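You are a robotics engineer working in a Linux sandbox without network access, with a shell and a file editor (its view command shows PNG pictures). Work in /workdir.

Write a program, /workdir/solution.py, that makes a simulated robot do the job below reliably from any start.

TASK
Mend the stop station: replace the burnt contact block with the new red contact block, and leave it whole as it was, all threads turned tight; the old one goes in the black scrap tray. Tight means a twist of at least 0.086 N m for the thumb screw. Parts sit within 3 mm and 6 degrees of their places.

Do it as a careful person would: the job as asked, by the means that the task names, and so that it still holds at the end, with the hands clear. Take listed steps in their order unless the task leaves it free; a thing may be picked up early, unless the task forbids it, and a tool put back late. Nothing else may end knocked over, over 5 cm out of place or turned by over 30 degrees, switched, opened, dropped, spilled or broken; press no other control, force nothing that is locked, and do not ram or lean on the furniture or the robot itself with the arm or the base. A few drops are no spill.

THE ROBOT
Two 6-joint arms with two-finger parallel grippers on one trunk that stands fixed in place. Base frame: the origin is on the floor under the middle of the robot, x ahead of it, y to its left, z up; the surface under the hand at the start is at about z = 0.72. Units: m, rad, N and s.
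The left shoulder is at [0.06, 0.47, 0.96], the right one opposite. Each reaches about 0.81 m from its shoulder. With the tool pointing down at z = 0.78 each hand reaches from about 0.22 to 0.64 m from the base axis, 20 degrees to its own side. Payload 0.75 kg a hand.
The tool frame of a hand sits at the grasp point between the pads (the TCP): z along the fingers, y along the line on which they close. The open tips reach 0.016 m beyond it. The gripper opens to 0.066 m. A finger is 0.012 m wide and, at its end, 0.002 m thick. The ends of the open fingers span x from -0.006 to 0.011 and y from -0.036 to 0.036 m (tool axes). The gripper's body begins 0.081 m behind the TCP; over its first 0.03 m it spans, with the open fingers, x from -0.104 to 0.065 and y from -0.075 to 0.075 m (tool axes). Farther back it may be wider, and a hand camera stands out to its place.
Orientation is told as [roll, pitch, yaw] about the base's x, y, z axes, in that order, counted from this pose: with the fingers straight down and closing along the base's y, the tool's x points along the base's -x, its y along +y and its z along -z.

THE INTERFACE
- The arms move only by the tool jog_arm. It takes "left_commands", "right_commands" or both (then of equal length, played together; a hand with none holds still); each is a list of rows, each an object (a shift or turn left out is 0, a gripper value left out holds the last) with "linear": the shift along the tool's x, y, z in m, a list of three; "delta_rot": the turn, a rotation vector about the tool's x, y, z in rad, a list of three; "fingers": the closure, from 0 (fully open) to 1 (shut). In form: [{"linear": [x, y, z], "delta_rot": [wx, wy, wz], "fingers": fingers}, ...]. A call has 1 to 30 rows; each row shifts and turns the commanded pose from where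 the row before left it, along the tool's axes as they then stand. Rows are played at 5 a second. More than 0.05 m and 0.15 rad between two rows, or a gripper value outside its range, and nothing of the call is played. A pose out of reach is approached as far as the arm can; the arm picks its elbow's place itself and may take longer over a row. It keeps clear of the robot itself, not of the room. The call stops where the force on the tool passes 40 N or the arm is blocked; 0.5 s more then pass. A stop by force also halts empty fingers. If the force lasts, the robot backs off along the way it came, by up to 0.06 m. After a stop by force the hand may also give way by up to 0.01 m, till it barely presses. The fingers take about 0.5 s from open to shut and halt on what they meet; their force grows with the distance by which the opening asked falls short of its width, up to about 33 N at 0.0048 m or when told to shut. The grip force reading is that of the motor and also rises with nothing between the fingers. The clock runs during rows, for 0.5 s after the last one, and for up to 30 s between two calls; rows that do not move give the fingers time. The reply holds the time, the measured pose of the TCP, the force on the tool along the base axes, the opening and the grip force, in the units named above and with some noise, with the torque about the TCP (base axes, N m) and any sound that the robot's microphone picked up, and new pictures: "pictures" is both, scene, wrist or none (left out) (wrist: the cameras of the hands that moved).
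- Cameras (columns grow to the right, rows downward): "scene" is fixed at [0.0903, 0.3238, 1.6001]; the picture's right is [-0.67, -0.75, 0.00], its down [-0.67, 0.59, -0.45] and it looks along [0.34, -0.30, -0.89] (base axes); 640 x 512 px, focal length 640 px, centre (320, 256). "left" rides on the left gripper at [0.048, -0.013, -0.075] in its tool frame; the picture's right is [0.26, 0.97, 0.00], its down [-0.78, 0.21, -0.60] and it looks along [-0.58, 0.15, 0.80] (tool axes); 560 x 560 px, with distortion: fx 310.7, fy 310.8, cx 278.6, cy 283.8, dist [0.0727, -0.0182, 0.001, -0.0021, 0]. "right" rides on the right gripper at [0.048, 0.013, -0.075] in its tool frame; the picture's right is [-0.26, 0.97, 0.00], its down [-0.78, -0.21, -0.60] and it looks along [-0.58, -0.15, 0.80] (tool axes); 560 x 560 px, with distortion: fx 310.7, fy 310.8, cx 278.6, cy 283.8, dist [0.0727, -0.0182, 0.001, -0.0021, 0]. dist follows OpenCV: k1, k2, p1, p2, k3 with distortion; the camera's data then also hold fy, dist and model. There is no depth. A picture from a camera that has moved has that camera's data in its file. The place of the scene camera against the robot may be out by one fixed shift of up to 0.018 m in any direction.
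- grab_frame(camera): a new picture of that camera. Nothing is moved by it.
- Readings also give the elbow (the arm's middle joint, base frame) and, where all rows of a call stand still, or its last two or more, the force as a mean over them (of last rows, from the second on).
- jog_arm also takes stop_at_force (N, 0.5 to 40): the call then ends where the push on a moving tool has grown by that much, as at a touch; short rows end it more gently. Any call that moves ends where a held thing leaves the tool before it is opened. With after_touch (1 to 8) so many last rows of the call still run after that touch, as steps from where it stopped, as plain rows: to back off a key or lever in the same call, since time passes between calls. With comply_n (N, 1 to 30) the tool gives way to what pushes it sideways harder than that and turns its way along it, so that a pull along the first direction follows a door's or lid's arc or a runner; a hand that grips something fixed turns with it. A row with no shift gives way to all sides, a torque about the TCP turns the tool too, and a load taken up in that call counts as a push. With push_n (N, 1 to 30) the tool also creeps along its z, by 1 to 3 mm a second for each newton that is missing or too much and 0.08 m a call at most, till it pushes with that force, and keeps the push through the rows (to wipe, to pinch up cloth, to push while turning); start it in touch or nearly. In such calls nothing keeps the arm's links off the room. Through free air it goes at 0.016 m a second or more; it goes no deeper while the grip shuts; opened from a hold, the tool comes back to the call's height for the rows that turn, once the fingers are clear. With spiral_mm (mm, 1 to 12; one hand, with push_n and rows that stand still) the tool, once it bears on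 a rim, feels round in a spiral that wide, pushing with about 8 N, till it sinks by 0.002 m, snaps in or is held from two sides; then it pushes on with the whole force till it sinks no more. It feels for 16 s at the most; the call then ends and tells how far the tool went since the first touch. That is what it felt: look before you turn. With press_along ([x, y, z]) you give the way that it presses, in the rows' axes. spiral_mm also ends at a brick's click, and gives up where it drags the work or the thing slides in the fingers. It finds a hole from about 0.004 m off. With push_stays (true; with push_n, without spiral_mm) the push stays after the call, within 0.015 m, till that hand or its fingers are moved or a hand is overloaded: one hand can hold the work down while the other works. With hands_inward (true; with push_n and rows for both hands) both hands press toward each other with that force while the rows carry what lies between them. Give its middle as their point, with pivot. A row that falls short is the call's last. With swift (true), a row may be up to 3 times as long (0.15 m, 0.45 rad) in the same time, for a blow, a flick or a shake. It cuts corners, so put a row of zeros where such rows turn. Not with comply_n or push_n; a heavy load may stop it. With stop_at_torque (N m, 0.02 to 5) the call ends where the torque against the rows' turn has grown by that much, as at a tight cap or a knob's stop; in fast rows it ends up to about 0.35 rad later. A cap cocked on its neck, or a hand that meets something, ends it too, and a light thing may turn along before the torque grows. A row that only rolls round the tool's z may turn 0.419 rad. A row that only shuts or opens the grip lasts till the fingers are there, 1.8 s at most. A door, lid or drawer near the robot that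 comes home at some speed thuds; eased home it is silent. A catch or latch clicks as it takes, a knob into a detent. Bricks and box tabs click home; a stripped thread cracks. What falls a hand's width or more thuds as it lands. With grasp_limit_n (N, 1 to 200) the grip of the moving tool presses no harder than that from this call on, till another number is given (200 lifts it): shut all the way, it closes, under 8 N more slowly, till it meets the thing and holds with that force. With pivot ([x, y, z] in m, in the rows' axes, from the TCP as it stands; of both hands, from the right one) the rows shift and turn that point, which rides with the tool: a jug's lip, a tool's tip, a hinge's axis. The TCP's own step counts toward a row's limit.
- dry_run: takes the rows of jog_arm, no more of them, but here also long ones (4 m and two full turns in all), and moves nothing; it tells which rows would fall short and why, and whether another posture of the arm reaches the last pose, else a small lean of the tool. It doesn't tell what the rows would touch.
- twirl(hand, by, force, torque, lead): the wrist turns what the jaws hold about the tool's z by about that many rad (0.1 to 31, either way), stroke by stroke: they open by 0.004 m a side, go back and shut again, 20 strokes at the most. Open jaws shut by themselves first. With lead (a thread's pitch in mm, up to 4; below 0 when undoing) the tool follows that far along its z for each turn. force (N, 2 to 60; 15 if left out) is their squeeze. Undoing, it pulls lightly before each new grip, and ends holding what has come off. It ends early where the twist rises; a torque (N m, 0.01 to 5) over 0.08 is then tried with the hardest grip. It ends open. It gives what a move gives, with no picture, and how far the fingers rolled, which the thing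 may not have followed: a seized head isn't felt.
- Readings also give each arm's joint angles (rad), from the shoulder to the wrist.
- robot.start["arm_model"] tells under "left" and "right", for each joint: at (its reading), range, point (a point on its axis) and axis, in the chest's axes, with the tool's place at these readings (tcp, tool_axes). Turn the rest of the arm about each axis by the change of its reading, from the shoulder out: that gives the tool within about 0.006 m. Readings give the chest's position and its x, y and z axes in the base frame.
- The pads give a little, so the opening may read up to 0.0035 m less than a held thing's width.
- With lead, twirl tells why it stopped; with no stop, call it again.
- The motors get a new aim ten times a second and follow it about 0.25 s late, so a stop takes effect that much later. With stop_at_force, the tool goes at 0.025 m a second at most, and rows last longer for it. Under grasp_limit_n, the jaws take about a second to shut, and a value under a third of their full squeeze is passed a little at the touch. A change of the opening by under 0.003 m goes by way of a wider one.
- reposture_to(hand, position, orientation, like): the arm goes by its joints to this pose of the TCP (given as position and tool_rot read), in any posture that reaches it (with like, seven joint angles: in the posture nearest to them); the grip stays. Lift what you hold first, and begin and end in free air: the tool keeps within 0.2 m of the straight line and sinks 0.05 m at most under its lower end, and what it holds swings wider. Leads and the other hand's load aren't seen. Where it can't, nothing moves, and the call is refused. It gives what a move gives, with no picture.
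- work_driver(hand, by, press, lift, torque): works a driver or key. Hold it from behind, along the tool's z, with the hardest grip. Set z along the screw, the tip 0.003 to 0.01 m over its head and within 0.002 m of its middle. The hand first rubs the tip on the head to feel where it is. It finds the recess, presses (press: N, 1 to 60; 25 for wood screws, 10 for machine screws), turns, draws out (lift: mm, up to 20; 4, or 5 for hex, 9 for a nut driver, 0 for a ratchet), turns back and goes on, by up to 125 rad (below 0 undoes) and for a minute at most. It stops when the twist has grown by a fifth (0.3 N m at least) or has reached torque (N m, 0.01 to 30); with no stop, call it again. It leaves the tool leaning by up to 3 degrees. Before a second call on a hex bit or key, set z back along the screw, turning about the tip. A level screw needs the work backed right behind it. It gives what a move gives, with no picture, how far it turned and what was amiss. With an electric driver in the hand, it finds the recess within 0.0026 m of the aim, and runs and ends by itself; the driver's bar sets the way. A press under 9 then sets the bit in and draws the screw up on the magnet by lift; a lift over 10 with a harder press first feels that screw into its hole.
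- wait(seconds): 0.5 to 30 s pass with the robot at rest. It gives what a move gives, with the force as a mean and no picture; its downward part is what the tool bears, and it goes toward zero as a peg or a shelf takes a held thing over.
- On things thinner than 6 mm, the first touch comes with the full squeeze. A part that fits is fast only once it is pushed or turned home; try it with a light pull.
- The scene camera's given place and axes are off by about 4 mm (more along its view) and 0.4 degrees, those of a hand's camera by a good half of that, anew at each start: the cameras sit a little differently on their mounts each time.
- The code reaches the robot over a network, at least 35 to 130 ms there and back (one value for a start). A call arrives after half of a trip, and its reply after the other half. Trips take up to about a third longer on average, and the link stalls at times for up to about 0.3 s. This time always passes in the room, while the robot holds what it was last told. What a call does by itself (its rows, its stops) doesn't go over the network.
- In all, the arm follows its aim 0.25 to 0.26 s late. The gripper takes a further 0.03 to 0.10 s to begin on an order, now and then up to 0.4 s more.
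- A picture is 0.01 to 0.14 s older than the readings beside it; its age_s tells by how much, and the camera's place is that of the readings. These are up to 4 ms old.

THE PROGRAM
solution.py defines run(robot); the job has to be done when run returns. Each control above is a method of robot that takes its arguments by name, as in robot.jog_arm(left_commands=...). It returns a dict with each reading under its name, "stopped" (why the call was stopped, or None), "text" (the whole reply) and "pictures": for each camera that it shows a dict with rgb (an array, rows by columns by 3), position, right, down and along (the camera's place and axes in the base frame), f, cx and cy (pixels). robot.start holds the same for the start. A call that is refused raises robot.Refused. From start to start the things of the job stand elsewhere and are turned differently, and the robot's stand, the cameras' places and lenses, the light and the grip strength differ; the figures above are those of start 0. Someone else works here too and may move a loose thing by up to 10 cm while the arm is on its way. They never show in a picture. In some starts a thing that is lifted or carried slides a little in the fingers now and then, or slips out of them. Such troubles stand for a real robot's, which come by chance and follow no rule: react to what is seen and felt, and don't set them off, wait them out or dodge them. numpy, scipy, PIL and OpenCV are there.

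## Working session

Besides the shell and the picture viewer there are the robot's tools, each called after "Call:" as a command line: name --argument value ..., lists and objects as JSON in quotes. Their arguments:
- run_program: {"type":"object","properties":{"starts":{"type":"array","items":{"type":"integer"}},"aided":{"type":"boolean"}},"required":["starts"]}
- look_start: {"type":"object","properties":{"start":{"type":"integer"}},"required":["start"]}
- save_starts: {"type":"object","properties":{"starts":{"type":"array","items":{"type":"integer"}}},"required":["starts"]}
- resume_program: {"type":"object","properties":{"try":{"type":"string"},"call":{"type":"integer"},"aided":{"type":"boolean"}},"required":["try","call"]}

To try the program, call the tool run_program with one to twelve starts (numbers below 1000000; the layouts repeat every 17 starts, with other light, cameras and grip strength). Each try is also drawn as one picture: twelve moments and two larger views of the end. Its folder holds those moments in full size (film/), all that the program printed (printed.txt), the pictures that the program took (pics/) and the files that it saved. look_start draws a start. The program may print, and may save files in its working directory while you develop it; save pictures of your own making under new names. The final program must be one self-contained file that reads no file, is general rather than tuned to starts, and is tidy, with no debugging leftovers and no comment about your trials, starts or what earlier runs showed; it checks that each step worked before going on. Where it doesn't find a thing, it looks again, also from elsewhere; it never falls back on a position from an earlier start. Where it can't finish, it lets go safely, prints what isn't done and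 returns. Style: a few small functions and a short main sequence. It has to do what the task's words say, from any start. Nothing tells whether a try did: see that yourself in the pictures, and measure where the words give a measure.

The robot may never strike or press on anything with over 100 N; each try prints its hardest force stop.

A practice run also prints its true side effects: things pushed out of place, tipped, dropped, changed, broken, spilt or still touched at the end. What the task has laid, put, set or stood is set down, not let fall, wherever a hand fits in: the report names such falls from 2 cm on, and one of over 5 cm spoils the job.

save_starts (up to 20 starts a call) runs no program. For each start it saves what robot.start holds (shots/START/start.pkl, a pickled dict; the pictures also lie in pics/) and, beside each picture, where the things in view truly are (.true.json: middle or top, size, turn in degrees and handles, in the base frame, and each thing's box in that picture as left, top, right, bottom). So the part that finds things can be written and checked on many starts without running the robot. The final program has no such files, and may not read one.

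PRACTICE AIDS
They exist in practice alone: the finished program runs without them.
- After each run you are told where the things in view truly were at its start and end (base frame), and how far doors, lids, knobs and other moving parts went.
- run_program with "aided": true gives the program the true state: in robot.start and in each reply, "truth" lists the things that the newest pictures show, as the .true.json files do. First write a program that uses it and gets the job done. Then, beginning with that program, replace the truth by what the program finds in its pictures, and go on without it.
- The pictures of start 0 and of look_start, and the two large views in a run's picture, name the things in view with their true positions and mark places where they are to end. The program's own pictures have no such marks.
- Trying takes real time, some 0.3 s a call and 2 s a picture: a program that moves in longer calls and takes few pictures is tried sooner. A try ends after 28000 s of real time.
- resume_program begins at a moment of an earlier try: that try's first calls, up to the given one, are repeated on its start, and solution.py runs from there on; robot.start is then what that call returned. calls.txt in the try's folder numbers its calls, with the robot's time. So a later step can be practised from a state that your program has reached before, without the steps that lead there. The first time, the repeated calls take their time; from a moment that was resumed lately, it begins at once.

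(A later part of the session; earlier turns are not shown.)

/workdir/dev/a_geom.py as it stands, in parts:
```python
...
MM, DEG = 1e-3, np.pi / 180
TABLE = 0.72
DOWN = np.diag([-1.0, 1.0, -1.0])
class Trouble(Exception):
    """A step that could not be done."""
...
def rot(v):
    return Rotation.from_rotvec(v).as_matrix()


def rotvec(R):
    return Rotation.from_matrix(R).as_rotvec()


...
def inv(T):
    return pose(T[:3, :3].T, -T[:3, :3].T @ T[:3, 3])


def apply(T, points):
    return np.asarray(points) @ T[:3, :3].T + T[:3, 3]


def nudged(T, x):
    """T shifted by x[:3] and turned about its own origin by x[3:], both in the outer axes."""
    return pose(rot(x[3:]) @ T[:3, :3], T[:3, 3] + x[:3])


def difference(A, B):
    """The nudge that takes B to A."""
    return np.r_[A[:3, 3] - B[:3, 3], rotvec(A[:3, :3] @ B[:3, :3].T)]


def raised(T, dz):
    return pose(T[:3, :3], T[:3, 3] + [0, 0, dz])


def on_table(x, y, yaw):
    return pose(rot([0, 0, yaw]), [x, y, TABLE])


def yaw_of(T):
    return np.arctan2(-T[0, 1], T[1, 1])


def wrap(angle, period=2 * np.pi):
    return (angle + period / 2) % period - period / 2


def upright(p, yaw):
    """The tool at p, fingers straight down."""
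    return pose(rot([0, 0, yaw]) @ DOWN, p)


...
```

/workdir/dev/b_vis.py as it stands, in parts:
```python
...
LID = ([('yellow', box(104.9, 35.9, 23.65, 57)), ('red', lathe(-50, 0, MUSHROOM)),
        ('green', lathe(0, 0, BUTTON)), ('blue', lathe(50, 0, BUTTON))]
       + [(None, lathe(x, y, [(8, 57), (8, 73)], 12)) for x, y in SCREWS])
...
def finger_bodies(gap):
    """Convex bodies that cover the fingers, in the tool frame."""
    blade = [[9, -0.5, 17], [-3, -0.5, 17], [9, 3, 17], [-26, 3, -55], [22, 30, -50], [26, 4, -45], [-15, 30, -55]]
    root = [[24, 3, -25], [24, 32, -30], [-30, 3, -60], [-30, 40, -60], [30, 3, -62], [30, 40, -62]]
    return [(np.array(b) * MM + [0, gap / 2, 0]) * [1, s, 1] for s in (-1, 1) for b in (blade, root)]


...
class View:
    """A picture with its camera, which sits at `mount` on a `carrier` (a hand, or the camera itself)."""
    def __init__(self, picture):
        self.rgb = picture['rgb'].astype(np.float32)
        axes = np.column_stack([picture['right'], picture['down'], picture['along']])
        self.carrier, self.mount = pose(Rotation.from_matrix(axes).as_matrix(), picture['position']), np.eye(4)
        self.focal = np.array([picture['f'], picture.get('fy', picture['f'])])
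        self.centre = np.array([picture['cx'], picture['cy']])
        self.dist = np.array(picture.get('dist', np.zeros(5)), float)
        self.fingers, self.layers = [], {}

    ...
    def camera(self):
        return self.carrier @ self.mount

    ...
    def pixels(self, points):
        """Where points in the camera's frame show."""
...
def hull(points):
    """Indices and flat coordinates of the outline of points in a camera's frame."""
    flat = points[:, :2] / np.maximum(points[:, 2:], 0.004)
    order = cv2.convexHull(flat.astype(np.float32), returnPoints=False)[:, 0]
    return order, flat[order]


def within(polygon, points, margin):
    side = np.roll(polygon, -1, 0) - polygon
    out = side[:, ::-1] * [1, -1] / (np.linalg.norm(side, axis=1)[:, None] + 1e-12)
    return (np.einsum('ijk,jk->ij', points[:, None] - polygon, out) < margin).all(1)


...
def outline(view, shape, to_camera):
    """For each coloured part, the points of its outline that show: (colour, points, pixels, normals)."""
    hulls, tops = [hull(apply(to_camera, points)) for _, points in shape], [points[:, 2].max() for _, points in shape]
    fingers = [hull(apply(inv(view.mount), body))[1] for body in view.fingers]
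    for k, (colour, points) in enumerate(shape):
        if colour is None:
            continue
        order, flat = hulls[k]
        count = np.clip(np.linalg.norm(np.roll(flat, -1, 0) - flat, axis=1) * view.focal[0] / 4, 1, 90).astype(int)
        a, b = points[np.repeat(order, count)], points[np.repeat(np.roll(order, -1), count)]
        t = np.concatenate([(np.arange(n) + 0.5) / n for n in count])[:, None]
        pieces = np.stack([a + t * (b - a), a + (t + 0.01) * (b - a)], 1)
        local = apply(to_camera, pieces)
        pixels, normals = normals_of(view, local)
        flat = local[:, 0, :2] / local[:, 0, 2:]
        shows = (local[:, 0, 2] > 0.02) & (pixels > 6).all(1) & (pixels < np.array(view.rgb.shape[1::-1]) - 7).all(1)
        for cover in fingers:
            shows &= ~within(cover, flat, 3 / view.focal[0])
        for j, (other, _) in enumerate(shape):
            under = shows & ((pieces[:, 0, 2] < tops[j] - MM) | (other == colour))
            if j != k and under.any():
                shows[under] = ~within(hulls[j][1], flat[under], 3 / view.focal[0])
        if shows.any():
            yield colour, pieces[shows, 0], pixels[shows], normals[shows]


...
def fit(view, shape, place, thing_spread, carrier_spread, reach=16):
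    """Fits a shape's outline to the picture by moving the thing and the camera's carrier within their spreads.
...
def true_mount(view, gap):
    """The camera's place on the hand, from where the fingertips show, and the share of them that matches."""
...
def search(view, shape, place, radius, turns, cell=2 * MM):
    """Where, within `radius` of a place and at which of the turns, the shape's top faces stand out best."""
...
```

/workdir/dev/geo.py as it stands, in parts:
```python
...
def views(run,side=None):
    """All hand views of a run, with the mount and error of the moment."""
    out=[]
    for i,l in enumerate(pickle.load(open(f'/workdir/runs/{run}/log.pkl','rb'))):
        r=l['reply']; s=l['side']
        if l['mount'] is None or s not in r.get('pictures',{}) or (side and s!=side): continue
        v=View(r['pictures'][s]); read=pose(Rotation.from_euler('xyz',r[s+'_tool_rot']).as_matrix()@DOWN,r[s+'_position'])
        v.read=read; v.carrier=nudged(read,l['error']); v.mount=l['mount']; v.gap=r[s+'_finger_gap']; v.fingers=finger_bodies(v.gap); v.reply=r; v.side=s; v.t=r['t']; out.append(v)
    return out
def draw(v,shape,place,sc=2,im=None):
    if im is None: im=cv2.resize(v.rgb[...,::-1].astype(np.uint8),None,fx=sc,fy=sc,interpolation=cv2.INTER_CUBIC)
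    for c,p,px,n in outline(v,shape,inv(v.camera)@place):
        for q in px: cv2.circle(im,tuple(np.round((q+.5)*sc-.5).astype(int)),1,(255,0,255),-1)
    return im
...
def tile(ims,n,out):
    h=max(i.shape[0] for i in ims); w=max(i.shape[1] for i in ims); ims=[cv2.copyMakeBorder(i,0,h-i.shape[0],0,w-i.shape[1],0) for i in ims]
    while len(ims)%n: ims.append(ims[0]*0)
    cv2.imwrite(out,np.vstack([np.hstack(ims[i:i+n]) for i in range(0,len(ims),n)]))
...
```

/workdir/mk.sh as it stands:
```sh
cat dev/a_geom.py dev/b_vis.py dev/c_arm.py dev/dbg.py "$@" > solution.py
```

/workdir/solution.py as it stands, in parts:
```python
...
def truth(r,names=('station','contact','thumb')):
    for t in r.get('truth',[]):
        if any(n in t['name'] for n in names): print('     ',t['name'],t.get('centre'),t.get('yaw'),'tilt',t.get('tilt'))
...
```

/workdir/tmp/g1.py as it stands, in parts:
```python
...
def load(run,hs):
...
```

```bash
cd /workdir && cp -r dev dev_v1 && cat > dev/c_arm.py <<'E'

# ---------------------------------------------------------------- moving

JOINTS = [0, 1, 3, 4, 5, 6]
STICK = np.array([2.5, 10, 6, 3, 3.5, 3]) * 1e-3     # by how much a joint's aim must lead before it moves
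OPEN = 0.066
STILL = {'linear': [0, 0, 0]}
CLEAR, HIGH = TABLE + 0.125, TABLE + 0.25            # heights over the things at hand, and over the furniture


def grip_row(gap):
    return {'fingers': float(np.clip(1 - gap / OPEN, 0, 1))}


def roll_rows(angle, rate=0.41):
    n = int(abs(angle) / rate) + 1
    return [{'delta_rot': [0, 0, angle / n]}] * n


class Hand:
    """One arm. Its poses are true ones: the readings plus the error that its camera has shown."""

    def __init__(self, robot, side):
        self.robot, self.side = robot, side
        model, chest = robot.start['arm_model'][side], np.array(robot.start['chest position'])
        self.zero, self.limits = np.array(model['at'])[JOINTS], np.array(model['range'])[JOINTS]
        self.points, self.axes = np.array(model['point'])[JOINTS] + chest, np.array(model['axis'])[JOINTS]
        self.axes /= np.linalg.norm(self.axes, axis=1)[:, None]
        self.home = pose(Rotation.from_matrix(np.array(model['tool_axes']).T).as_matrix(), model['tcp'] + chest)
        self.shoulder = self.points[1]
        self.error, self.lead, self.checked = np.zeros(6), np.zeros(6), None
        self.load, self.hold = None, None
        self.note(robot.start)
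        self.mount = inv(self.read) @ View(robot.start['pictures'][side]).camera

    def note(self, reply):
        """Takes in the readings of a reply."""
        turn = Rotation.from_euler('xyz', reply[self.side + '_tool_rot']).as_matrix()
        self.read = pose(turn @ DOWN, reply[self.side + '_position'])
        self.joints = self.solve(self.read, np.array(reply[self.side + '_joint angles'])[JOINTS])
        self.reply, self.gap = reply, reply[self.side + '_finger_gap']
        return reply

    def bearing(self, point):
        return np.arctan2(point[1] - self.shoulder[1], point[0] - self.shoulder[0])

    def distance(self, points):
        return np.linalg.norm(np.asarray(points)[..., :2] - self.shoulder[:2], axis=-1)

    def swung(self, nudge, T, sign=1):
        """A nudge in the axes of the arm, told in the base's axes (or the reverse) with the hand at T."""
        return (nudge.reshape(2, 3) @ rot([0, 0, sign * self.bearing(T[:3, 3])]).T).ravel()

    @property
    def pose(self):
        return nudged(self.read, self.swung(self.error, self.read))

    @property
    def doubt(self):
        """How far the pose may be off; this grows with the way from where it was last checked."""
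        way = 1 if self.checked is None else np.linalg.norm(difference(self.read, self.checked) * [1, 1, 1, 0.2, 0.2, 0])
        return np.minimum(1 + 12 * way, 6) * np.r_[0, 0, 0.8 * MM, 0.5 * DEG, 0.5 * DEG, 0.5 * DEG]

    def correct(self, nudge):
        self.error = self.swung(difference(nudged(self.pose, nudge), self.read), self.read, -1)
        self.checked = self.read

    def forward(self, joints):
        """The read pose at these joint angles, and its Jacobian."""
        T, axes, points = np.eye(4), [], []
        for R, axis, point in zip(rot(self.axes * (joints - self.zero)[:, None]), self.axes, self.points):
            axes.append(T[:3, :3] @ axis)
            points.append(apply(T, point))
            T = T @ pose(R, point - R @ point)
        T = T @ self.home
        return T, np.vstack([np.cross(axes, T[:3, 3] - points).T, np.transpose(axes)])

    def solve(self, read, joints):
        for _ in range(40):
            T, J = self.forward(joints)
            miss = difference(read, T)
            if abs(miss).max() < 1e-6:
                break
            step = np.linalg.solve(J.T @ J + 1e-5 * np.eye(6), J.T @ miss)
            joints = joints + step / max(1, abs(step).max() / 0.4)
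        return joints

    def joints_for(self, target):
        """Joint angles for a true pose; None where it is out of reach."""
        read = nudged(target, -self.swung(self.error, target))
        bearing = self.bearing(read[:3, 3])
        swing, roll = bearing * self.axes[0, 2], wrap(yaw_of(read) - bearing) * np.sign(self.axes[5, 2])
        joints = self.solve(read, np.array([swing, 0.5, 1.4, 0, 1.2, roll]))
        margin = np.array([0.05, 0.025, 0.25, 0.05, 0.05, 0.05])
        fits = (joints > self.limits[:, 0] + margin).all() and (joints < self.limits[:, 1] - margin).all()
        return joints if fits and abs(difference(read, self.forward(joints)[0])).max() < 1e-4 else None

    def reaches(self, target):
        return self.joints_for(target) is not None

    def jog(self, rows, **options):
        return self.note(self.robot.jog_arm(**{self.side + '_commands': rows}, **options))

    def play(self, path):
        """Plays a list of aims, the first of which is the present one."""
        steps = [inv(a) @ b for a, b in zip(path, path[1:])]
        rows = [{'linear': T[:3, 3].tolist(), 'delta_rot': rotvec(T[:3, :3]).tolist()} for T in steps]
        for i in range(0, len(rows), 30):
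            if self.jog(rows[i:i + 30])['stopped']:
                self.lead = np.zeros(6)
                raise Trouble(f'the {self.side} hand was {self.reply["stopped"]}')

    def move(self, target, step=0.03):
        """Goes straight to a true pose, leading each joint by as much as its friction holds it back."""
        goal = self.joints_for(target)
        if goal is None:
            raise Trouble(f'the {self.side} hand cannot reach {target[:3, 3].round(3)}')
        aim = goal + STICK * np.clip((goal - self.joints) / 1.5e-3, -1, 1)
        first, last = self.forward(self.joints + self.lead)[0], self.forward(aim)[0]
        turn = (aim[0] - self.joints[0]) * self.axes[0, 2] + (aim[5] - self.joints[5]) * self.axes[5, 2]
        turn += wrap(yaw_of(last) - yaw_of(first) - turn)
        rest = difference(last, nudged(first, np.r_[0, 0, 0, 0, 0, turn]))
        n = int(max(np.linalg.norm(rest[:3]) / step, (abs(turn) + np.linalg.norm(rest[3:])) / 0.13)) + 1
        self.play([nudged(nudged(first, np.r_[0, 0, 0, 0, 0, turn * t]), rest * t) for t in np.linspace(0, 1, n + 1)])
        self.lead = np.clip(aim - self.joints, -STICK, STICK)

    def settle(self, target, slack=0.7 * MM, step=0.03):
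        """Moves to a true pose and corrects until the readings agree with it."""
        for _ in range(6):
            self.move(target, step)
            miss = difference(target, self.pose)
            if np.linalg.norm(miss[:3]) < slack and np.linalg.norm(miss[3:]) < slack / 0.07:
                break

    def relax(self):
        """Takes the lead off the joints, so that they do not creep on."""
        self.play([self.forward(self.joints + self.lead)[0], self.forward(self.joints)[0]])
        self.lead = np.zeros(6)

    def drawn_in(self, target):
        """The pose, drawn toward the shoulder till it is in reach."""
        inward = rot([0, 0, self.bearing(target[:3, 3])]) @ [-5 * MM, 0, 0]
        choices = (pose(target[:3, :3], target[:3, 3] + k * inward) for k in range(60))
        return next(filter(self.reaches, choices), target)

    def rise(self, z, step=0.03):
        if self.pose[2, 3] < z - 5 * MM:
            self.move(self.drawn_in(raised(self.pose, z - self.pose[2, 3])), step)

    def go(self, target, over=CLEAR):
        """Goes up to a clear height, across, and down to a pose."""
        self.rise(over)
        if target[2, 3] < over:
            self.move(self.drawn_in(raised(target, over - target[2, 3])))
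        self.move(target)

    def leaning(self, point, lean):
        """The tool at a point, its fingers leaning away from the shoulder."""
        return pose(rot([0, 0, self.bearing(point)]) @ rot([0, -lean, 0]) @ DOWN, point)

    def overlook(self, point):
        """Goes to where the camera has a point of the table in view from high up."""
        far = self.distance(point)
        out = np.clip(far - 0.01, 0.25, 0.47)
        above = np.r_[self.shoulder[:2] + (point[:2] - self.shoulder[:2]) * out / far, HIGH]
        self.rise(CLEAR)
        self.move(self.leaning(above, np.arctan2(far - out + 0.048, HIGH - TABLE + 0.075) - 11 * DEG))

    def park(self):
        self.rise(CLEAR)
        self.rise(HIGH)
        self.move(upright([self.shoulder[0] + 0.27, self.shoulder[1], HIGH + 0.07], 0))

    def fingers(self, gap, squeeze=200):
        self.jog([grip_row(gap)], grasp_limit_n=squeeze)

    def view(self):
        """A new picture from the hand."""
        view = View(self.jog([STILL], pictures='wrist')['pictures'][self.side])
        view.carrier, view.mount, view.covers = self.pose, self.mount, finger_bodies(self.gap)
        return view

    def find_mount(self):
        """Measures where the camera sits on the hand; True if the fingertips showed clearly."""
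        mount, share = true_mount(self.view(), self.gap)
        if share > 0.6:
            self.mount = mount
        return share > 0.6

E
sed -i 's/self.fingers, self.layers = \[\], {}/self.covers, self.layers = [], {}/; s/for body in view.fingers\]/for body in view.covers]/' dev/b_vis.py
sed -i 's/v.fingers=finger_bodies/v.covers=finger_bodies/' dev/geo.py
cat > dev/dbg.py <<'E'

import pickle
np.set_printoptions(precision=4, suppress=True, linewidth=220)
LOG=[]
_view=Hand.view
def _v(self):
    v=_view(self); r=self.reply
    LOG.append(dict(side=self.side,pic=r['pictures'][self.side],carrier=v.carrier.copy(),mount=v.mount.copy(),gap=self.gap,t=r['t'],truth=r.get('truth'),tag=TAG[0],error=self.error.copy()))
    return v
Hand.view=_v
TAG=['']
def dump(): pickle.dump(LOG,open('log.pkl','wb'))
def things(r,name): return [t for t in r.get('truth',[]) if t['name']==name]
def true_place(r,name):
    t=things(r,name)[0]; c=t.get('centre',t.get('top')); return on_table(c[0],c[1],t['yaw']*DEG)
E
cat > dev/e20.py <<'E'
def run(robot):
  try:
    L,R=Hand(robot,'left'),Hand(robot,'right')
    S=true_place(robot.start,'stop station lid'); B=true_place(robot.start,'red contact block'); T=true_place(robot.start,'black scrap tray')
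    R.park(); L.park()
    r=robot.grab_frame(camera='scene'); LOG.append(dict(side='scene',pic=r['pictures']['scene'],truth=r.get('truth'),tag='scene',t=0))
    for h in (L,R):
        TAG[0]='lid'; h.overlook(S[:3,3]); m0=h.mount; ok=h.find_mount(); v=h.view()
        P,sc=search(v,LID,S,.06,np.arange(-10,11,5)*DEG,4*MM); P,x,sh=fit(v,LID,P,np.r_[10*MM,10*MM,0,0,0,5*DEG],h.doubt); h.correct(x)
        print(h.side,ok,np.round((h.mount-m0)[:3,3]*1e3,1),'%.2f %.2f'%(sc,sh),np.round(difference(P,S)[[0,1,5]]*[1e3,1e3,57.3],1),np.round(h.error[2:]*[1e3,57.3,57.3,57.3],1))
        h.move(h.drawn_in(h.leaning(P[:3,3]+[0,0,.15],0 if h.distance(P[:3,3])<.58 else 20*DEG))); v=h.view(); P,x,sh=fit(v,LID,P,np.r_[10*MM,10*MM,0,0,0,2*DEG],h.doubt,22); h.correct(x)
        print('      %.2f'%sh,np.round(difference(P,S)[[0,1,5]]*[1e3,1e3,57.3],1),np.round(h.error[2:]*[1e3,57.3,57.3,57.3],1))
        TAG[0]='block'; h.overlook(B[:3,3]); h.view()
        TAG[0]='tray'; h.overlook(T[:3,3]); h.view()
        TAG[0]='map'
        for r,a in (((.25,-45),(.42,-45),(.57,-50),(.25,10),(.42,10)) if h is L else ((.42,55),(.57,55))):
            h.overlook(h.shoulder+r*np.array([np.cos(a*DEG),np.sin(a*DEG),0])); h.view()
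        h.park()
  finally: dump()
E
sh mk.sh dev/e20.py
```

```text
(no output)
```

Call:
run_program --starts '[1,3,5,6,10,11]' --aided true

```text
start 1: the program ran to its end; ended at 58 s after 37 calls; force stops 0; side effects: none; picture: runs/024_start1/film.png
truly, at the start (base frame, m): stop station base middle [0.351, 0.075, 0.741], turned -73.0 degrees; stop station lid middle [0.353, 0.066, 0.764], turned -73.0 degrees; red contact block middle [0.461, 0.065, 0.735], turned -133.0 degrees; red button head middle [0.339, 0.114, 0.789], turned -73.0 degrees; green button head middle [0.353, 0.066, 0.784], turned -73.0 degrees; blue button head middle [0.368, 0.018, 0.784], turned -73.0 degrees; thumb screw middle [0.301, 0.15, 0.762], turned -73.0 degrees; thumb screw middle [0.351, 0.165, 0.762], turned -73.0 degrees; thumb screw middle [0.355, -0.032, 0.762], turned -73.0 degrees; thumb screw middle [0.405, -0.018, 0.762], turned -73.0 degrees; black scrap tray top [0.41, -0.149, 0.724], turned -157.0 degrees; black scrap tray middle [0.41, -0.149, 0.732], turned -157.0 degrees; screw stand middle [0.42, 0.245, 0.744], turned -90.0 degrees; flash button middle [0.592, -0.04, 0.772], slid to -0.0 (shut 0.0, open 0.004); tester lid clamp middle [0.671, -0.168, 0.817], turned to 90.0 degrees (shut 0.0, open 90.0); test button middle [0.592, 0.01, 0.772], slid to -0.0 (shut 0.0, open 0.004)
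truly, at the end (base frame, m): stop station base middle [0.351, 0.075, 0.741], turned -73.0 degrees; stop station lid middle [0.353, 0.066, 0.764], turned -73.0 degrees; red contact block middle [0.461, 0.065, 0.735], turned -133.0 degrees; red button head middle [0.339, 0.114, 0.789], turned -73.0 degrees; green button head middle [0.353, 0.066, 0.784], turned -73.0 degrees; blue button head middle [0.368, 0.018, 0.784], turned -73.0 degrees; thumb screw middle [0.301, 0.15, 0.762], turned -73.0 degrees; thumb screw middle [0.351, 0.165, 0.762], turned -73.0 degrees; thumb screw middle [0.355, -0.032, 0.762], turned -73.0 degrees; thumb screw middle [0.405, -0.018, 0.762], turned -73.0 degrees; black scrap tray top [0.41, -0.149, 0.724], turned -157.0 degrees; lid middle [0.68, 0.56, 0.93], turned -70.0 degrees; screw stand middle [0.42, 0.245, 0.744], turned -90.0 degrees; small white cup middle [0.58, 0.4, 0.759], turned -90.0 degrees; water bottle middle [0.68, 0.56, 0.826], turned -70.0 degrees; black scrap tray middle [0.41, -0.149, 0.732], turned -157.0 degrees
truly, parts that move: flash button slides from 0 (shut) to 4 (open) mm: -0 at the start, -0 to -0 on the way, -0 at the end; tester lid clamp turns from 0 (shut) to 90 (open) degrees: 90 at the start, 90 to 90 on the way, 90 at the end; test button slides from 0 (shut) to 4 (open) mm: -0 at the start, -0 to -0 on the way, -0 at the end
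left True [-2.8 -0.9 -0.7] 0.95 0.97 [-3.4 -5.2  2. ] [1.  0.8 1.9 0.9]
      0.95 [-3.6 -5.2  2.2] [0.9 0.9 1.8 0.8]
right True [ 1.4 -0.5 -1.1] 0.86 0.95 [-4.8  8.1 -0. ] [ 4.5  3.5  2.3 -0.1]
      0.97 [-5.1 10.2  0. ] [ 1.2  3.   1.8 -0.1]

start 3: the program ran to its end; ended at 59 s after 37 calls; force stops 0; side effects: none; picture: runs/024_start3/film.png
truly, at the start (base frame, m): stop station base middle [0.457, 0.13, 0.741], turned -63.0 degrees; stop station lid middle [0.461, 0.122, 0.764], turned -63.0 degrees; red contact block middle [0.332, 0.207, 0.735], turned -136.0 degrees; red button head middle [0.439, 0.167, 0.789], turned -63.0 degrees; green button head middle [0.461, 0.122, 0.784], turned -63.0 degrees; blue button head middle [0.484, 0.078, 0.784], turned -63.0 degrees; thumb screw middle [0.395, 0.195, 0.762], turned -63.0 degrees; thumb screw middle [0.442, 0.219, 0.762], turned -63.0 degrees; thumb screw middle [0.481, 0.026, 0.762], turned -63.0 degrees; thumb screw middle [0.527, 0.049, 0.762], turned -63.0 degrees; black scrap tray top [0.498, -0.066, 0.724], turned -101.0 degrees; screw stand middle [0.47, 0.295, 0.744], turned -90.0 degrees; black scrap tray middle [0.498, -0.066, 0.732], turned -101.0 degrees; flash button middle [0.642, 0.01, 0.772], slid to -0.0 (shut 0.0, open 0.004); circuit board middle [0.63, 0.23, 0.729], turned -86.0 degrees; test button middle [0.642, 0.06, 0.772], slid to -0.0 (shut 0.0, open 0.004)
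truly, at the end (base frame, m): stop station base middle [0.457, 0.13, 0.741], turned -63.0 degrees; stop station lid middle [0.461, 0.122, 0.764], turned -63.0 degrees; red contact block middle [0.332, 0.207, 0.735], turned -136.0 degrees; red button head middle [0.439, 0.167, 0.789], turned -63.0 degrees; green button head middle [0.461, 0.122, 0.784], turned -63.0 degrees; blue button head middle [0.484, 0.078, 0.784], turned -63.0 degrees; thumb screw middle [0.395, 0.195, 0.762], turned -63.0 degrees; thumb screw middle [0.442, 0.219, 0.762], turned -63.0 degrees; thumb screw middle [0.481, 0.026, 0.762], turned -63.0 degrees; thumb screw middle [0.527, 0.049, 0.762], turned -63.0 degrees; black scrap tray top [0.498, -0.066, 0.724], turned -101.0 degrees; screw stand middle [0.47, 0.295, 0.744], turned -90.0 degrees; small white cup middle [0.63, 0.45, 0.759], turned -90.0 degrees; lid middle [0.73, 0.61, 0.93], turned -70.0 degrees
truly, parts that move: flash button slides from 0 (shut) to 4 (open) mm: -0 at the start, -0 to -0 on the way, -0 at the end; test button slides from 0 (shut) to 4 (open) mm: -0 at the start, -0 to -0 on the way, -0 at the end; tester lid clamp turns from 0 (shut) to 90 (open) degrees: 90 at the start, 90 to 90 on the way, 90 at the end
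left True [ 2.1 -0.5 -3. ] 0.91 0.90 [-2.2 -9.5 -0.2] [ 1.7 -3.   2.4  1. ]
      0.92 [-1.7 -8.6 -0.4] [ 0.8 -1.9  2.5  1.2]
right True [ 1.2 -1.2  1.4] 0.69 0.87 [ 0.8  5.6 -0.2] [-4.2 -2.2  1.4  1.4]
      0.92 [-1.7  4.7  0.3] [-2.8 -2.   2.2  0.9]

start 5: the program ran to its end; ended at 61 s after 37 calls; force stops 0; side effects: none; picture: runs/024_start5/film.png
truly, at the start (base frame, m): stop station base middle [0.329, 0.149, 0.741], turned -91.0 degrees; stop station lid middle [0.329, 0.14, 0.764], turned -91.0 degrees; red contact block middle [0.262, 0.083, 0.735], turned 16.0 degrees; red button head middle [0.33, 0.19, 0.789], turned -91.0 degrees; green button head middle [0.329, 0.14, 0.784], turned -91.0 degrees; blue button head middle [0.328, 0.09, 0.784], turned -91.0 degrees; thumb screw middle [0.305, 0.236, 0.762], turned -91.0 degrees; thumb screw middle [0.357, 0.235, 0.762], turned -91.0 degrees; thumb screw middle [0.301, 0.046, 0.762], turned -91.0 degrees; thumb screw middle [0.353, 0.045, 0.762], turned -91.0 degrees; black scrap tray top [0.453, 0.026, 0.724], turned 56.0 degrees; black scrap tray middle [0.453, 0.026, 0.732], turned 56.0 degrees; flash button middle [0.592, 0.11, 0.772], slid to -0.0 (shut 0.0, open 0.004); screw stand middle [0.42, 0.395, 0.744], turned -90.0 degrees; tester lid clamp middle [0.671, -0.018, 0.817], turned to 90.0 degrees (shut 0.0, open 90.0); test button middle [0.592, 0.16, 0.772], slid to -0.0 (shut 0.0, open 0.004)
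truly, at the end (base frame, m): stop station base middle [0.329, 0.149, 0.741], turned -91.0 degrees; stop station lid middle [0.329, 0.14, 0.764], turned -91.0 degrees; red contact block middle [0.262, 0.083, 0.735], turned 16.0 degrees; red button head middle [0.33, 0.19, 0.789], turned -91.0 degrees; green button head middle [0.329, 0.14, 0.784], turned -91.0 degrees; blue button head middle [0.328, 0.09, 0.784], turned -91.0 degrees; thumb screw middle [0.305, 0.236, 0.762], turned -91.0 degrees; thumb screw middle [0.357, 0.235, 0.762], turned -91.0 degrees; thumb screw middle [0.301, 0.046, 0.762], turned -91.0 degrees; thumb screw middle [0.353, 0.045, 0.762], turned -91.0 degrees; black scrap tray top [0.453, 0.026, 0.724], turned 56.0 degrees; screw stand middle [0.42, 0.395, 0.744], turned -90.0 degrees; small white cup middle [0.58, 0.55, 0.759], turned -90.0 degrees; circuit board middle [0.58, 0.33, 0.729], turned -86.0 degrees; battery pack middle [0.62, 0.45, 0.731], turned -80.0 degrees; lid middle [0.68, 0.71, 0.93], turned -70.0 degrees
truly, parts that move: flash button slides from 0 (shut) to 4 (open) mm: -0 at the start, -0 to -0 on the way, -0 at the end; tester lid clamp turns from 0 (shut) to 90 (open) degrees: 90 at the start, 90 to 90 on the way, 90 at the end; test button slides from 0 (shut) to 4 (open) mm: -0 at the start, -0 to -0 on the way, -0 at the end
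left True [ 2.1  2.  -4.5] 0.91 0.83 [-1.2  4.7 -2.8] [ 5.7 -5.9 -1.5 -0.6]
      0.68 [ 2.2  5.1 -3.2] [ 4.4 -6.7 -0.4 -0.4]
right True [-1.6 -0.1  0.3] 0.72 0.96 [ 0.2 -3.7  1. ] [ 7.1  0.3 -1.8  0.8]
      0.96 [ 4.  -5.7  1.2] [ 4.   0.1 -2.2  0.7]

start 6: the program ran to its end; ended at 57 s after 37 calls; force stops 0; side effects: none; picture: runs/024_start6/film.png
truly, at the start (base frame, m): stop station base middle [0.46, 0.212, 0.741], turned -127.0 degrees; stop station lid middle [0.455, 0.205, 0.764], turned -127.0 degrees; red contact block middle [0.384, 0.063, 0.735], turned 34.0 degrees; red button head middle [0.485, 0.245, 0.789], turned -127.0 degrees; green button head middle [0.455, 0.205, 0.784], turned -127.0 degrees; blue button head middle [0.424, 0.165, 0.784], turned -127.0 degrees; thumb screw middle [0.492, 0.296, 0.762], turned -127.0 degrees; thumb screw middle [0.533, 0.265, 0.762], turned -127.0 degrees; thumb screw middle [0.376, 0.145, 0.762], turned -127.0 degrees; thumb screw middle [0.418, 0.114, 0.762], turned -127.0 degrees; black scrap tray top [0.515, 0.029, 0.724], turned -94.0 degrees; screw stand middle [0.47, 0.395, 0.744], turned -90.0 degrees; black scrap tray middle [0.515, 0.029, 0.732], turned -94.0 degrees; circuit board middle [0.63, 0.33, 0.729], turned -86.0 degrees; test button middle [0.642, 0.16, 0.772], slid to -0.0 (shut 0.0, open 0.004)
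truly, at the end (base frame, m): stop station base middle [0.46, 0.212, 0.741], turned -127.0 degrees; stop station lid middle [0.455, 0.205, 0.764], turned -127.0 degrees; red contact block middle [0.384, 0.063, 0.735], turned 34.0 degrees; red button head middle [0.485, 0.245, 0.789], turned -127.0 degrees; green button head middle [0.455, 0.205, 0.784], turned -127.0 degrees; blue button head middle [0.424, 0.165, 0.784], turned -127.0 degrees; thumb screw middle [0.492, 0.296, 0.762], turned -127.0 degrees; thumb screw middle [0.533, 0.265, 0.762], turned -127.0 degrees; thumb screw middle [0.376, 0.145, 0.762], turned -127.0 degrees; thumb screw middle [0.418, 0.114, 0.762], turned -127.0 degrees; black scrap tray top [0.515, 0.029, 0.724], turned -94.0 degrees; screw stand middle [0.47, 0.395, 0.744], turned -90.0 degrees; small white cup middle [0.63, 0.55, 0.759], turned -90.0 degrees
truly, parts that move: test button slides from 0 (shut) to 4 (open) mm: -0 at the start, -0 to -0 on the way, -0 at the end; flash button slides from 0 (shut) to 4 (open) mm: -0 at the start, -0 to -0 on the way, -0 at the end; tester lid clamp turns from 0 (shut) to 90 (open) degrees: 90 at the start, 90 to 90 on the way, 90 at the end
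left True [-2.1  0.5  1.3] 0.88 0.97 [-4.3  1.2  5.2] [ 2.2  3.5  2.3 -0.1]
      0.94 [-0.5 -1.   6. ] [ 0.4  3.4  1.  -0.4]
right True [-1.9  1.2  1.1] 0.70 0.91 [ 2.9  6.9 -1.5] [-1.4 -0.3  2.3 -0.1]
      0.92 [ 0.   7.1 -1.7] [-0.8 -0.4  2.5 -0.1]

start 10: the program ran to its end; ended at 58 s after 37 calls; force stops 0; side effects: none; picture: runs/024_start10/film.png
truly, at the start (base frame, m): stop station base middle [0.393, 0.01, 0.741], turned -71.0 degrees; stop station lid middle [0.396, 0.001, 0.764], turned -71.0 degrees; red contact block middle [0.259, -0.221, 0.735], turned 104.0 degrees; red button head middle [0.38, 0.048, 0.789], turned -71.0 degrees; green button head middle [0.396, 0.001, 0.784], turned -71.0 degrees; blue button head middle [0.412, -0.046, 0.784], turned -71.0 degrees; thumb screw middle [0.341, 0.083, 0.762], turned -71.0 degrees; thumb screw middle [0.39, 0.099, 0.762], turned -71.0 degrees; thumb screw middle [0.402, -0.097, 0.762], turned -71.0 degrees; thumb screw middle [0.451, -0.081, 0.762], turned -71.0 degrees; black scrap tray top [0.405, -0.192, 0.724], turned -104.0 degrees; black scrap tray middle [0.405, -0.192, 0.732], turned -104.0 degrees; flash button middle [0.542, -0.09, 0.772], slid to -0.0 (shut 0.0, open 0.004); tester lid clamp middle [0.621, -0.218, 0.817], turned to 90.0 degrees (shut 0.0, open 90.0); screw stand middle [0.37, 0.195, 0.744], turned -90.0 degrees; test button middle [0.542, -0.04, 0.772], slid to -0.0 (shut 0.0, open 0.004)
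truly, at the end (base frame, m): stop station base middle [0.393, 0.01, 0.741], turned -71.0 degrees; stop station lid middle [0.396, 0.001, 0.764], turned -71.0 degrees; red contact block middle [0.259, -0.221, 0.735], turned 104.0 degrees; red button head middle [0.38, 0.048, 0.789], turned -71.0 degrees; green button head middle [0.396, 0.001, 0.784], turned -71.0 degrees; blue button head middle [0.412, -0.046, 0.784], turned -71.0 degrees; thumb screw middle [0.341, 0.083, 0.762], turned -71.0 degrees; thumb screw middle [0.39, 0.099, 0.762], turned -71.0 degrees; thumb screw middle [0.402, -0.097, 0.762], turned -71.0 degrees; thumb screw middle [0.451, -0.081, 0.762], turned -71.0 degrees; black scrap tray top [0.405, -0.192, 0.724], turned -104.0 degrees; lid middle [0.63, 0.51, 0.93], turned -70.0 degrees; small white cup middle [0.53, 0.35, 0.759], turned -90.0 degrees; water bottle middle [0.63, 0.51, 0.826], turned -70.0 degrees; screw stand middle [0.37, 0.195, 0.744], turned -90.0 degrees; black scrap tray middle [0.405, -0.192, 0.732], turned -104.0 degrees
truly, parts that move: flash button slides from 0 (shut) to 4 (open) mm: -0 at the start, -0 to -0 on the way, -0 at the end; tester lid clamp turns from 0 (shut) to 90 (open) degrees: 90 at the start, 90 to 90 on the way, 90 at the end; test button slides from 0 (shut) to 4 (open) mm: -0 at the start, -0 to -0 on the way, -0 at the end
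left True [1.3 1.9 0.1] 0.93 0.95 [-1.3 -6.6 -3. ] [ 3.5 -6.  -0.2  1.7]
      0.94 [-1.3 -7.7 -3.3] [ 0.4 -5.8 -0.1  1.9]
right True [-2.1 -1.2  0.9] 0.88 0.94 [-3.2 -0.4 -0.5] [ 2.8 -1.1  0.6 -0.7]
      0.87 [-1.8  0.3 -0.3] [ 3.3 -0.8  0.5 -0.8]

start 11: the program ran to its end; ended at 60 s after 38 calls; force stops 0; side effects: none; picture: runs/024_start11/film.png
truly, at the start (base frame, m): stop station base middle [0.411, 0.077, 0.741], turned -101.0 degrees; stop station lid middle [0.41, 0.068, 0.764], turned -101.0 degrees; red contact block middle [0.387, -0.097, 0.735], turned -68.0 degrees; red button head middle [0.419, 0.117, 0.789], turned -101.0 degrees; green button head middle [0.41, 0.068, 0.784], turned -101.0 degrees; blue button head middle [0.4, 0.019, 0.784], turned -101.0 degrees; thumb screw middle [0.402, 0.166, 0.762], turned -101.0 degrees; thumb screw middle [0.453, 0.156, 0.762], turned -101.0 degrees; thumb screw middle [0.366, -0.02, 0.762], turned -101.0 degrees; thumb screw middle [0.417, -0.03, 0.762], turned -101.0 degrees; black scrap tray top [0.48, -0.125, 0.724], turned 79.0 degrees; screw stand middle [0.47, 0.245, 0.744], turned -90.0 degrees; black scrap tray middle [0.48, -0.125, 0.732], turned 79.0 degrees; circuit board middle [0.63, 0.18, 0.729], turned -86.0 degrees; flash button middle [0.642, -0.04, 0.772], slid to -0.0 (shut 0.0, open 0.004); test button middle [0.642, 0.01, 0.772], slid to -0.0 (shut 0.0, open 0.004)
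truly, at the end (base frame, m): stop station base middle [0.411, 0.077, 0.741], turned -101.0 degrees; stop station lid middle [0.41, 0.068, 0.764], turned -101.0 degrees; red contact block middle [0.387, -0.097, 0.735], turned -68.0 degrees; red button head middle [0.419, 0.117, 0.789], turned -101.0 degrees; green button head middle [0.41, 0.068, 0.784], turned -101.0 degrees; blue button head middle [0.4, 0.019, 0.784], turned -101.0 degrees; thumb screw middle [0.402, 0.166, 0.762], turned -101.0 degrees; thumb screw middle [0.453, 0.156, 0.762], turned -101.0 degrees; thumb screw middle [0.366, -0.02, 0.762], turned -101.0 degrees; thumb screw middle [0.417, -0.03, 0.762], turned -101.0 degrees; black scrap tray top [0.48, -0.125, 0.724], turned 79.0 degrees; screw stand middle [0.47, 0.245, 0.744], turned -90.0 degrees; lid middle [0.73, 0.56, 0.93], turned -70.0 degrees
truly, parts that move: flash button slides from 0 (shut) to 4 (open) mm: -0 at the start, -0 to -0 on the way, -0 at the end; test button slides from 0 (shut) to 4 (open) mm: -0 at the start, -0 to -0 on the way, -0 at the end; tester lid turns from 0 (shut) to 100 (open) degrees: -0 at the start, -0 to -0 on the way, -0 at the end
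left True [ 1.6  2.7 -0. ] 0.96 0.97 [-2.2  0.2  3.8] [ 1.6  2.6  1.9 -0.3]
      0.95 [-1.8 -1.5  3.9] [ 0.2  2.8  1.7 -0.3]
right True [ 0.2 -1.7 -0.9] 0.91 0.98 [ 6.8 -8.3 -3.5] [ 6.  -2.1  0.6  0.9]
      0.95 [ 1.6 -1.  -3.5] [ 3.  -2.3 -0.2  0.8]
```

```bash
cd /workdir && cat >> dev/geo.py <<'E'
def logs(run):
    out=[]
    for l in pickle.load(open(f'/workdir/runs/{run}/log.pkl','rb')):
        v=View(l['pic']); v.tag,v.side,v.truth,v.t=l['tag'],l['side'],{t['name']:t for t in l['truth'] or []},l['t']; v.info=l
        if l['side']!='scene': v.carrier,v.mount,v.gap=l['carrier'],l['mount'],l['gap']; v.covers=finger_bodies(v.gap)
        out.append(v)
    return out
def bgr(v,sc=1): return cv2.resize(v.rgb[...,::-1].astype(np.uint8),None,fx=sc,fy=sc,interpolation=cv2.INTER_AREA if sc<1 else cv2.INTER_CUBIC)
def tplace(t): c=t.get('centre') or t.get('top'); return on_table(c[0],c[1],t['yaw']*DEG)
E
python - <<'E'
exec(open('dev/geo.py').read())
V=logs('024_start5'); tile([bgr(v,.55) for v in V],5,'tmp/m.png'); print([(v.side,v.tag) for v in V])
E
```

```text
[('scene', 'scene'), ('left', 'lid'), ('left', 'lid'), ('left', 'lid'), ('left', 'block'), ('left', 'tray'), ('left', 'map'), ('left', 'map'), ('left', 'map'), ('left', 'map'), ('left', 'map'), ('right', 'lid'), ('right', 'lid'), ('right', 'lid'), ('right', 'block'), ('right', 'tray'), ('right', 'map'), ('right', 'map')]
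```

View /workdir/tmp/m.png

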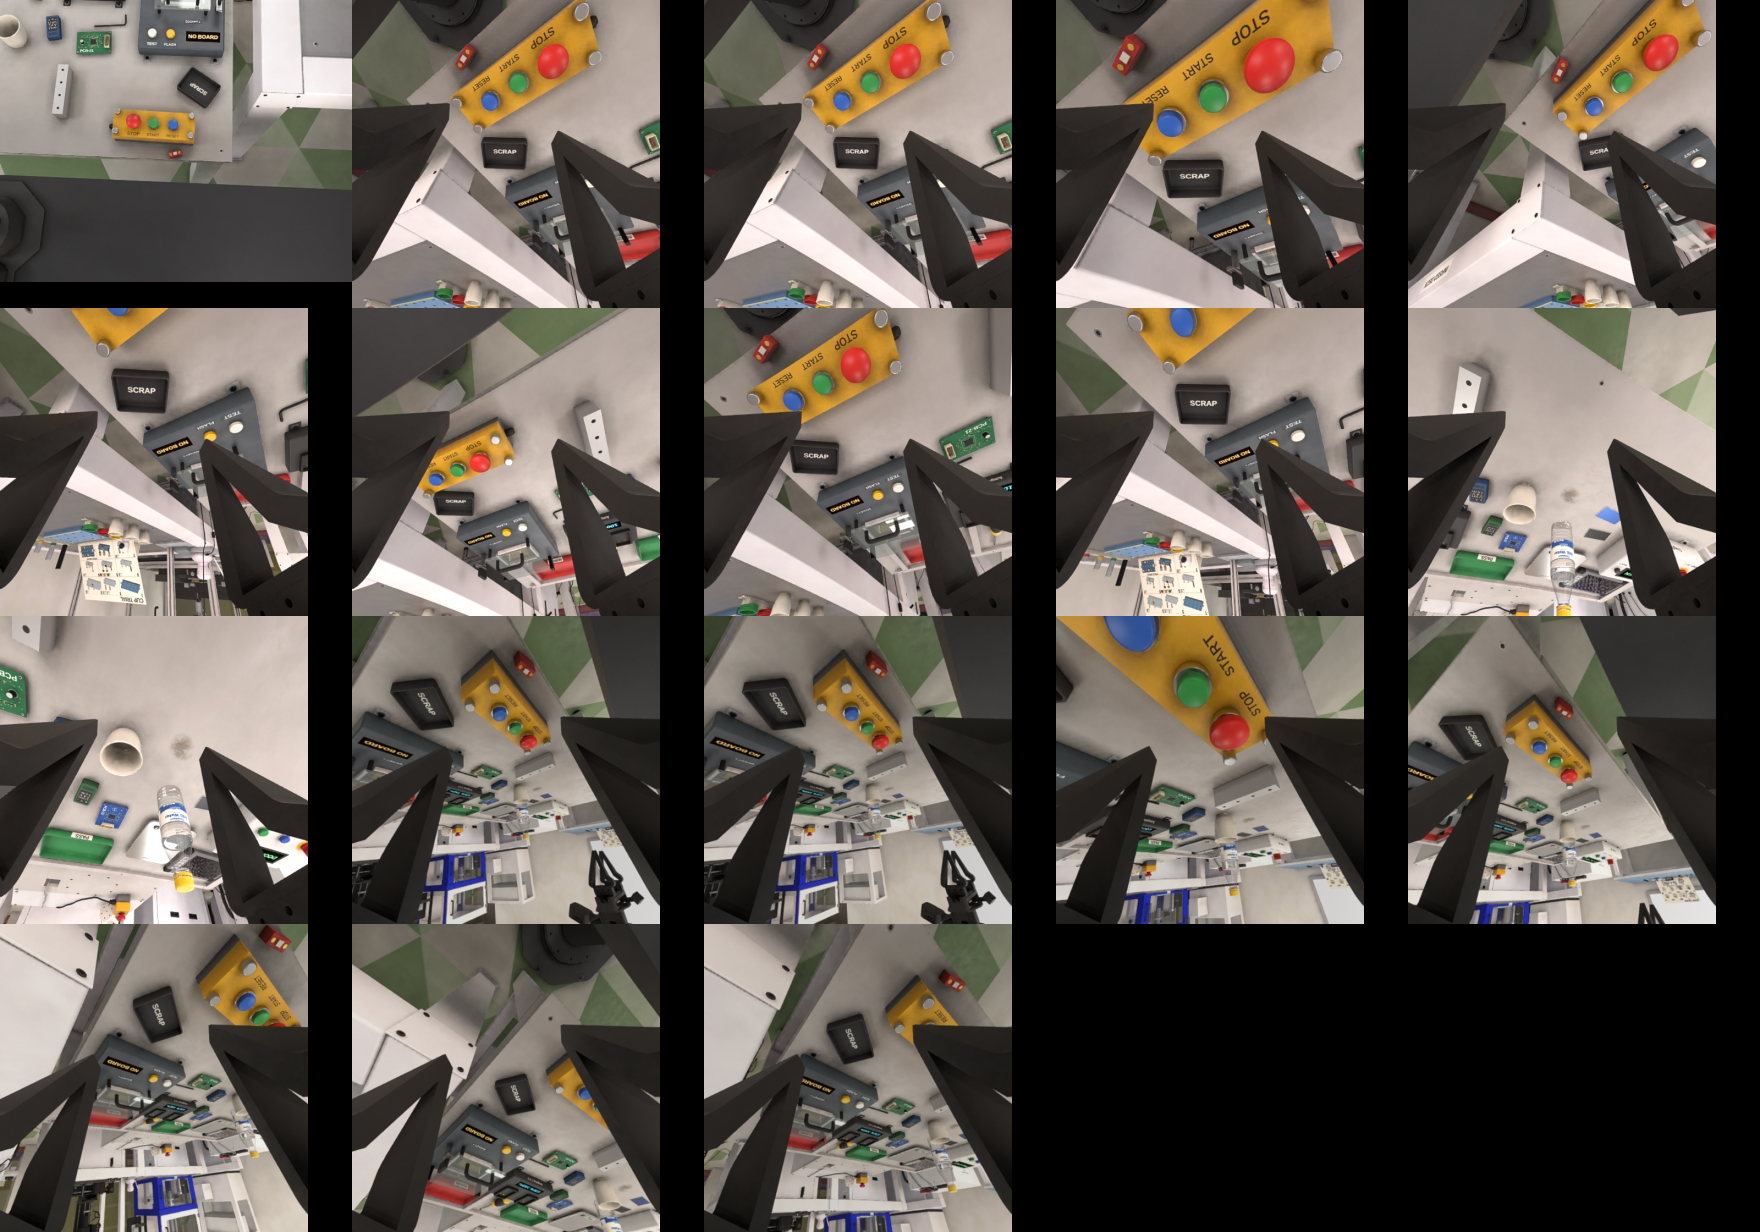

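```bash
cd /workdir && cat > tmp/m1.py <<'E'
exec(open('dev/geo.py').read())
CELL=4*MM
GRID=np.dstack(np.meshgrid(np.arange(.1,.7,CELL),np.arange(-.4,.8,CELL),indexing='ij'))
def top_view(view,points):
    local=apply(inv(view.camera),points); px=view.pixels(local).astype(np.float32)
    flat=(local[...,:2]/np.maximum(local[...,2:],.004)).reshape(-1,2)
    shows=(local[...,2]>.02)&(px>3).all(-1)&(px<np.array(view.rgb.shape[1::-1])-4).all(-1)
    for body in view.covers: shows&=~within(hull(apply(inv(view.mount),body))[1],flat,6/view.focal[0]).reshape(shows.shape)
    return px,shows
def judge(view):
    P=np.dstack([GRID,np.full(GRID.shape[:2],TABLE)])
    px,shows=top_view(view,P); eye=view.camera[:3,3]
    shows&=np.linalg.norm(GRID-eye[:2],axis=2)<1.3*(eye[2]-TABLE)
    im=np.log(cv2.GaussianBlur(view.rgb,(0,0),1.2)+10); g=im.mean(2)
    grad=np.hypot(cv2.Sobel(g,-1,1,0),cv2.Sobel(g,-1,0,1))/8; grad=cv2.dilate(grad,np.ones((3,3)))
    top=cv2.remap(im,px,None,cv2.INTER_LINEAR); gr=cv2.remap(grad,px,None,cv2.INTER_LINEAR)
    lum=top.mean(2); chroma=top-lum[...,None]; ok=shows&(lum>np.log(100))&(np.linalg.norm(chroma,axis=2)<.2)
    cast=np.median(chroma[ok],0) if ok.any() else 0
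    plain=(lum>np.log(75))&(np.linalg.norm(chroma-cast,axis=2)<.07)&(gr<.03)
    return shows,plain,np.exp(top)-10,gr
ims=[]
for s in sys.argv[1:]:
    V=logs('024_start'+s); V=[v for v in V if v.side=='left' and v.tag in('map','block','tray')]
    J=[judge(v) for v in V]; seen=sum(j[0]*1 for j in J); bad=sum((j[0]&~j[1])*1 for j in J)
    mos=sum(j[2]*j[0][...,None] for j in J)/np.maximum(seen,1)[...,None]
    m=np.dstack([np.clip(seen*40,0,255),(seen>0)*(bad==0)*255,np.clip(bad*80,0,255)])
    ims+=[cv2.resize(a.astype(np.uint8)[::-1,::-1],None,fx=1.5,fy=1.5,interpolation=0) for a in(mos[...,::-1],m)]
tile(ims,4,'tmp/m.png')
E
python tmp/m1.py 1 3 5 6 10 11
```

```text
(no output)
```

View /workdir/tmp/m.png

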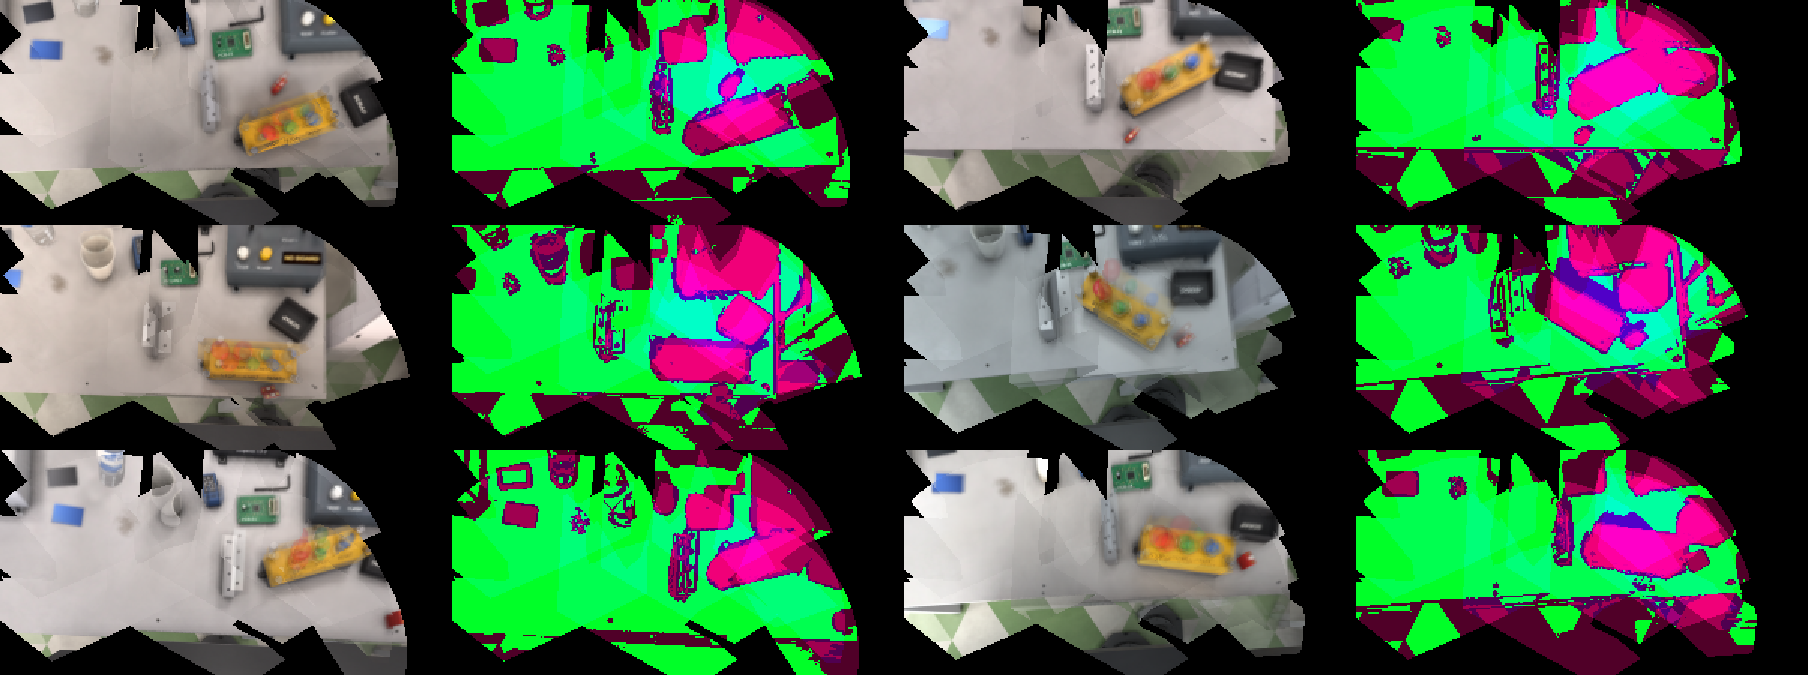

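```bash
cd /workdir && cat > tmp/m2.py <<'E'
exec(open('dev/geo.py').read())
V=logs('024_start5'); ims=[]
for v in (V[2],V[3]):
    S=tplace(v.truth['stop station lid']); P,sc=search(v,LID,S,.06,np.arange(-10,11,5)*DEG,4*MM)
    P,x,sh=fit(v,LID,P,np.r_[10*MM,10*MM,0,0,0,5*DEG],np.r_[0,0,8*MM,4*DEG,4*DEG,0]); v.carrier=nudged(v.carrier,x); print(sh,x*[1e3,1e3,1e3,57,57,57]); ims.append(draw(v,LID,P)[:640])
tile(ims,1,'tmp/m.png')
E
python tmp/m2.py
```

```text
0.8333333333333334 [ 0.      0.      5.7501 -4.901   3.6668  0.    ]
0.6766666666666666 [ 0.      0.     -1.4598  0.4439  1.3058  0.    ]
```

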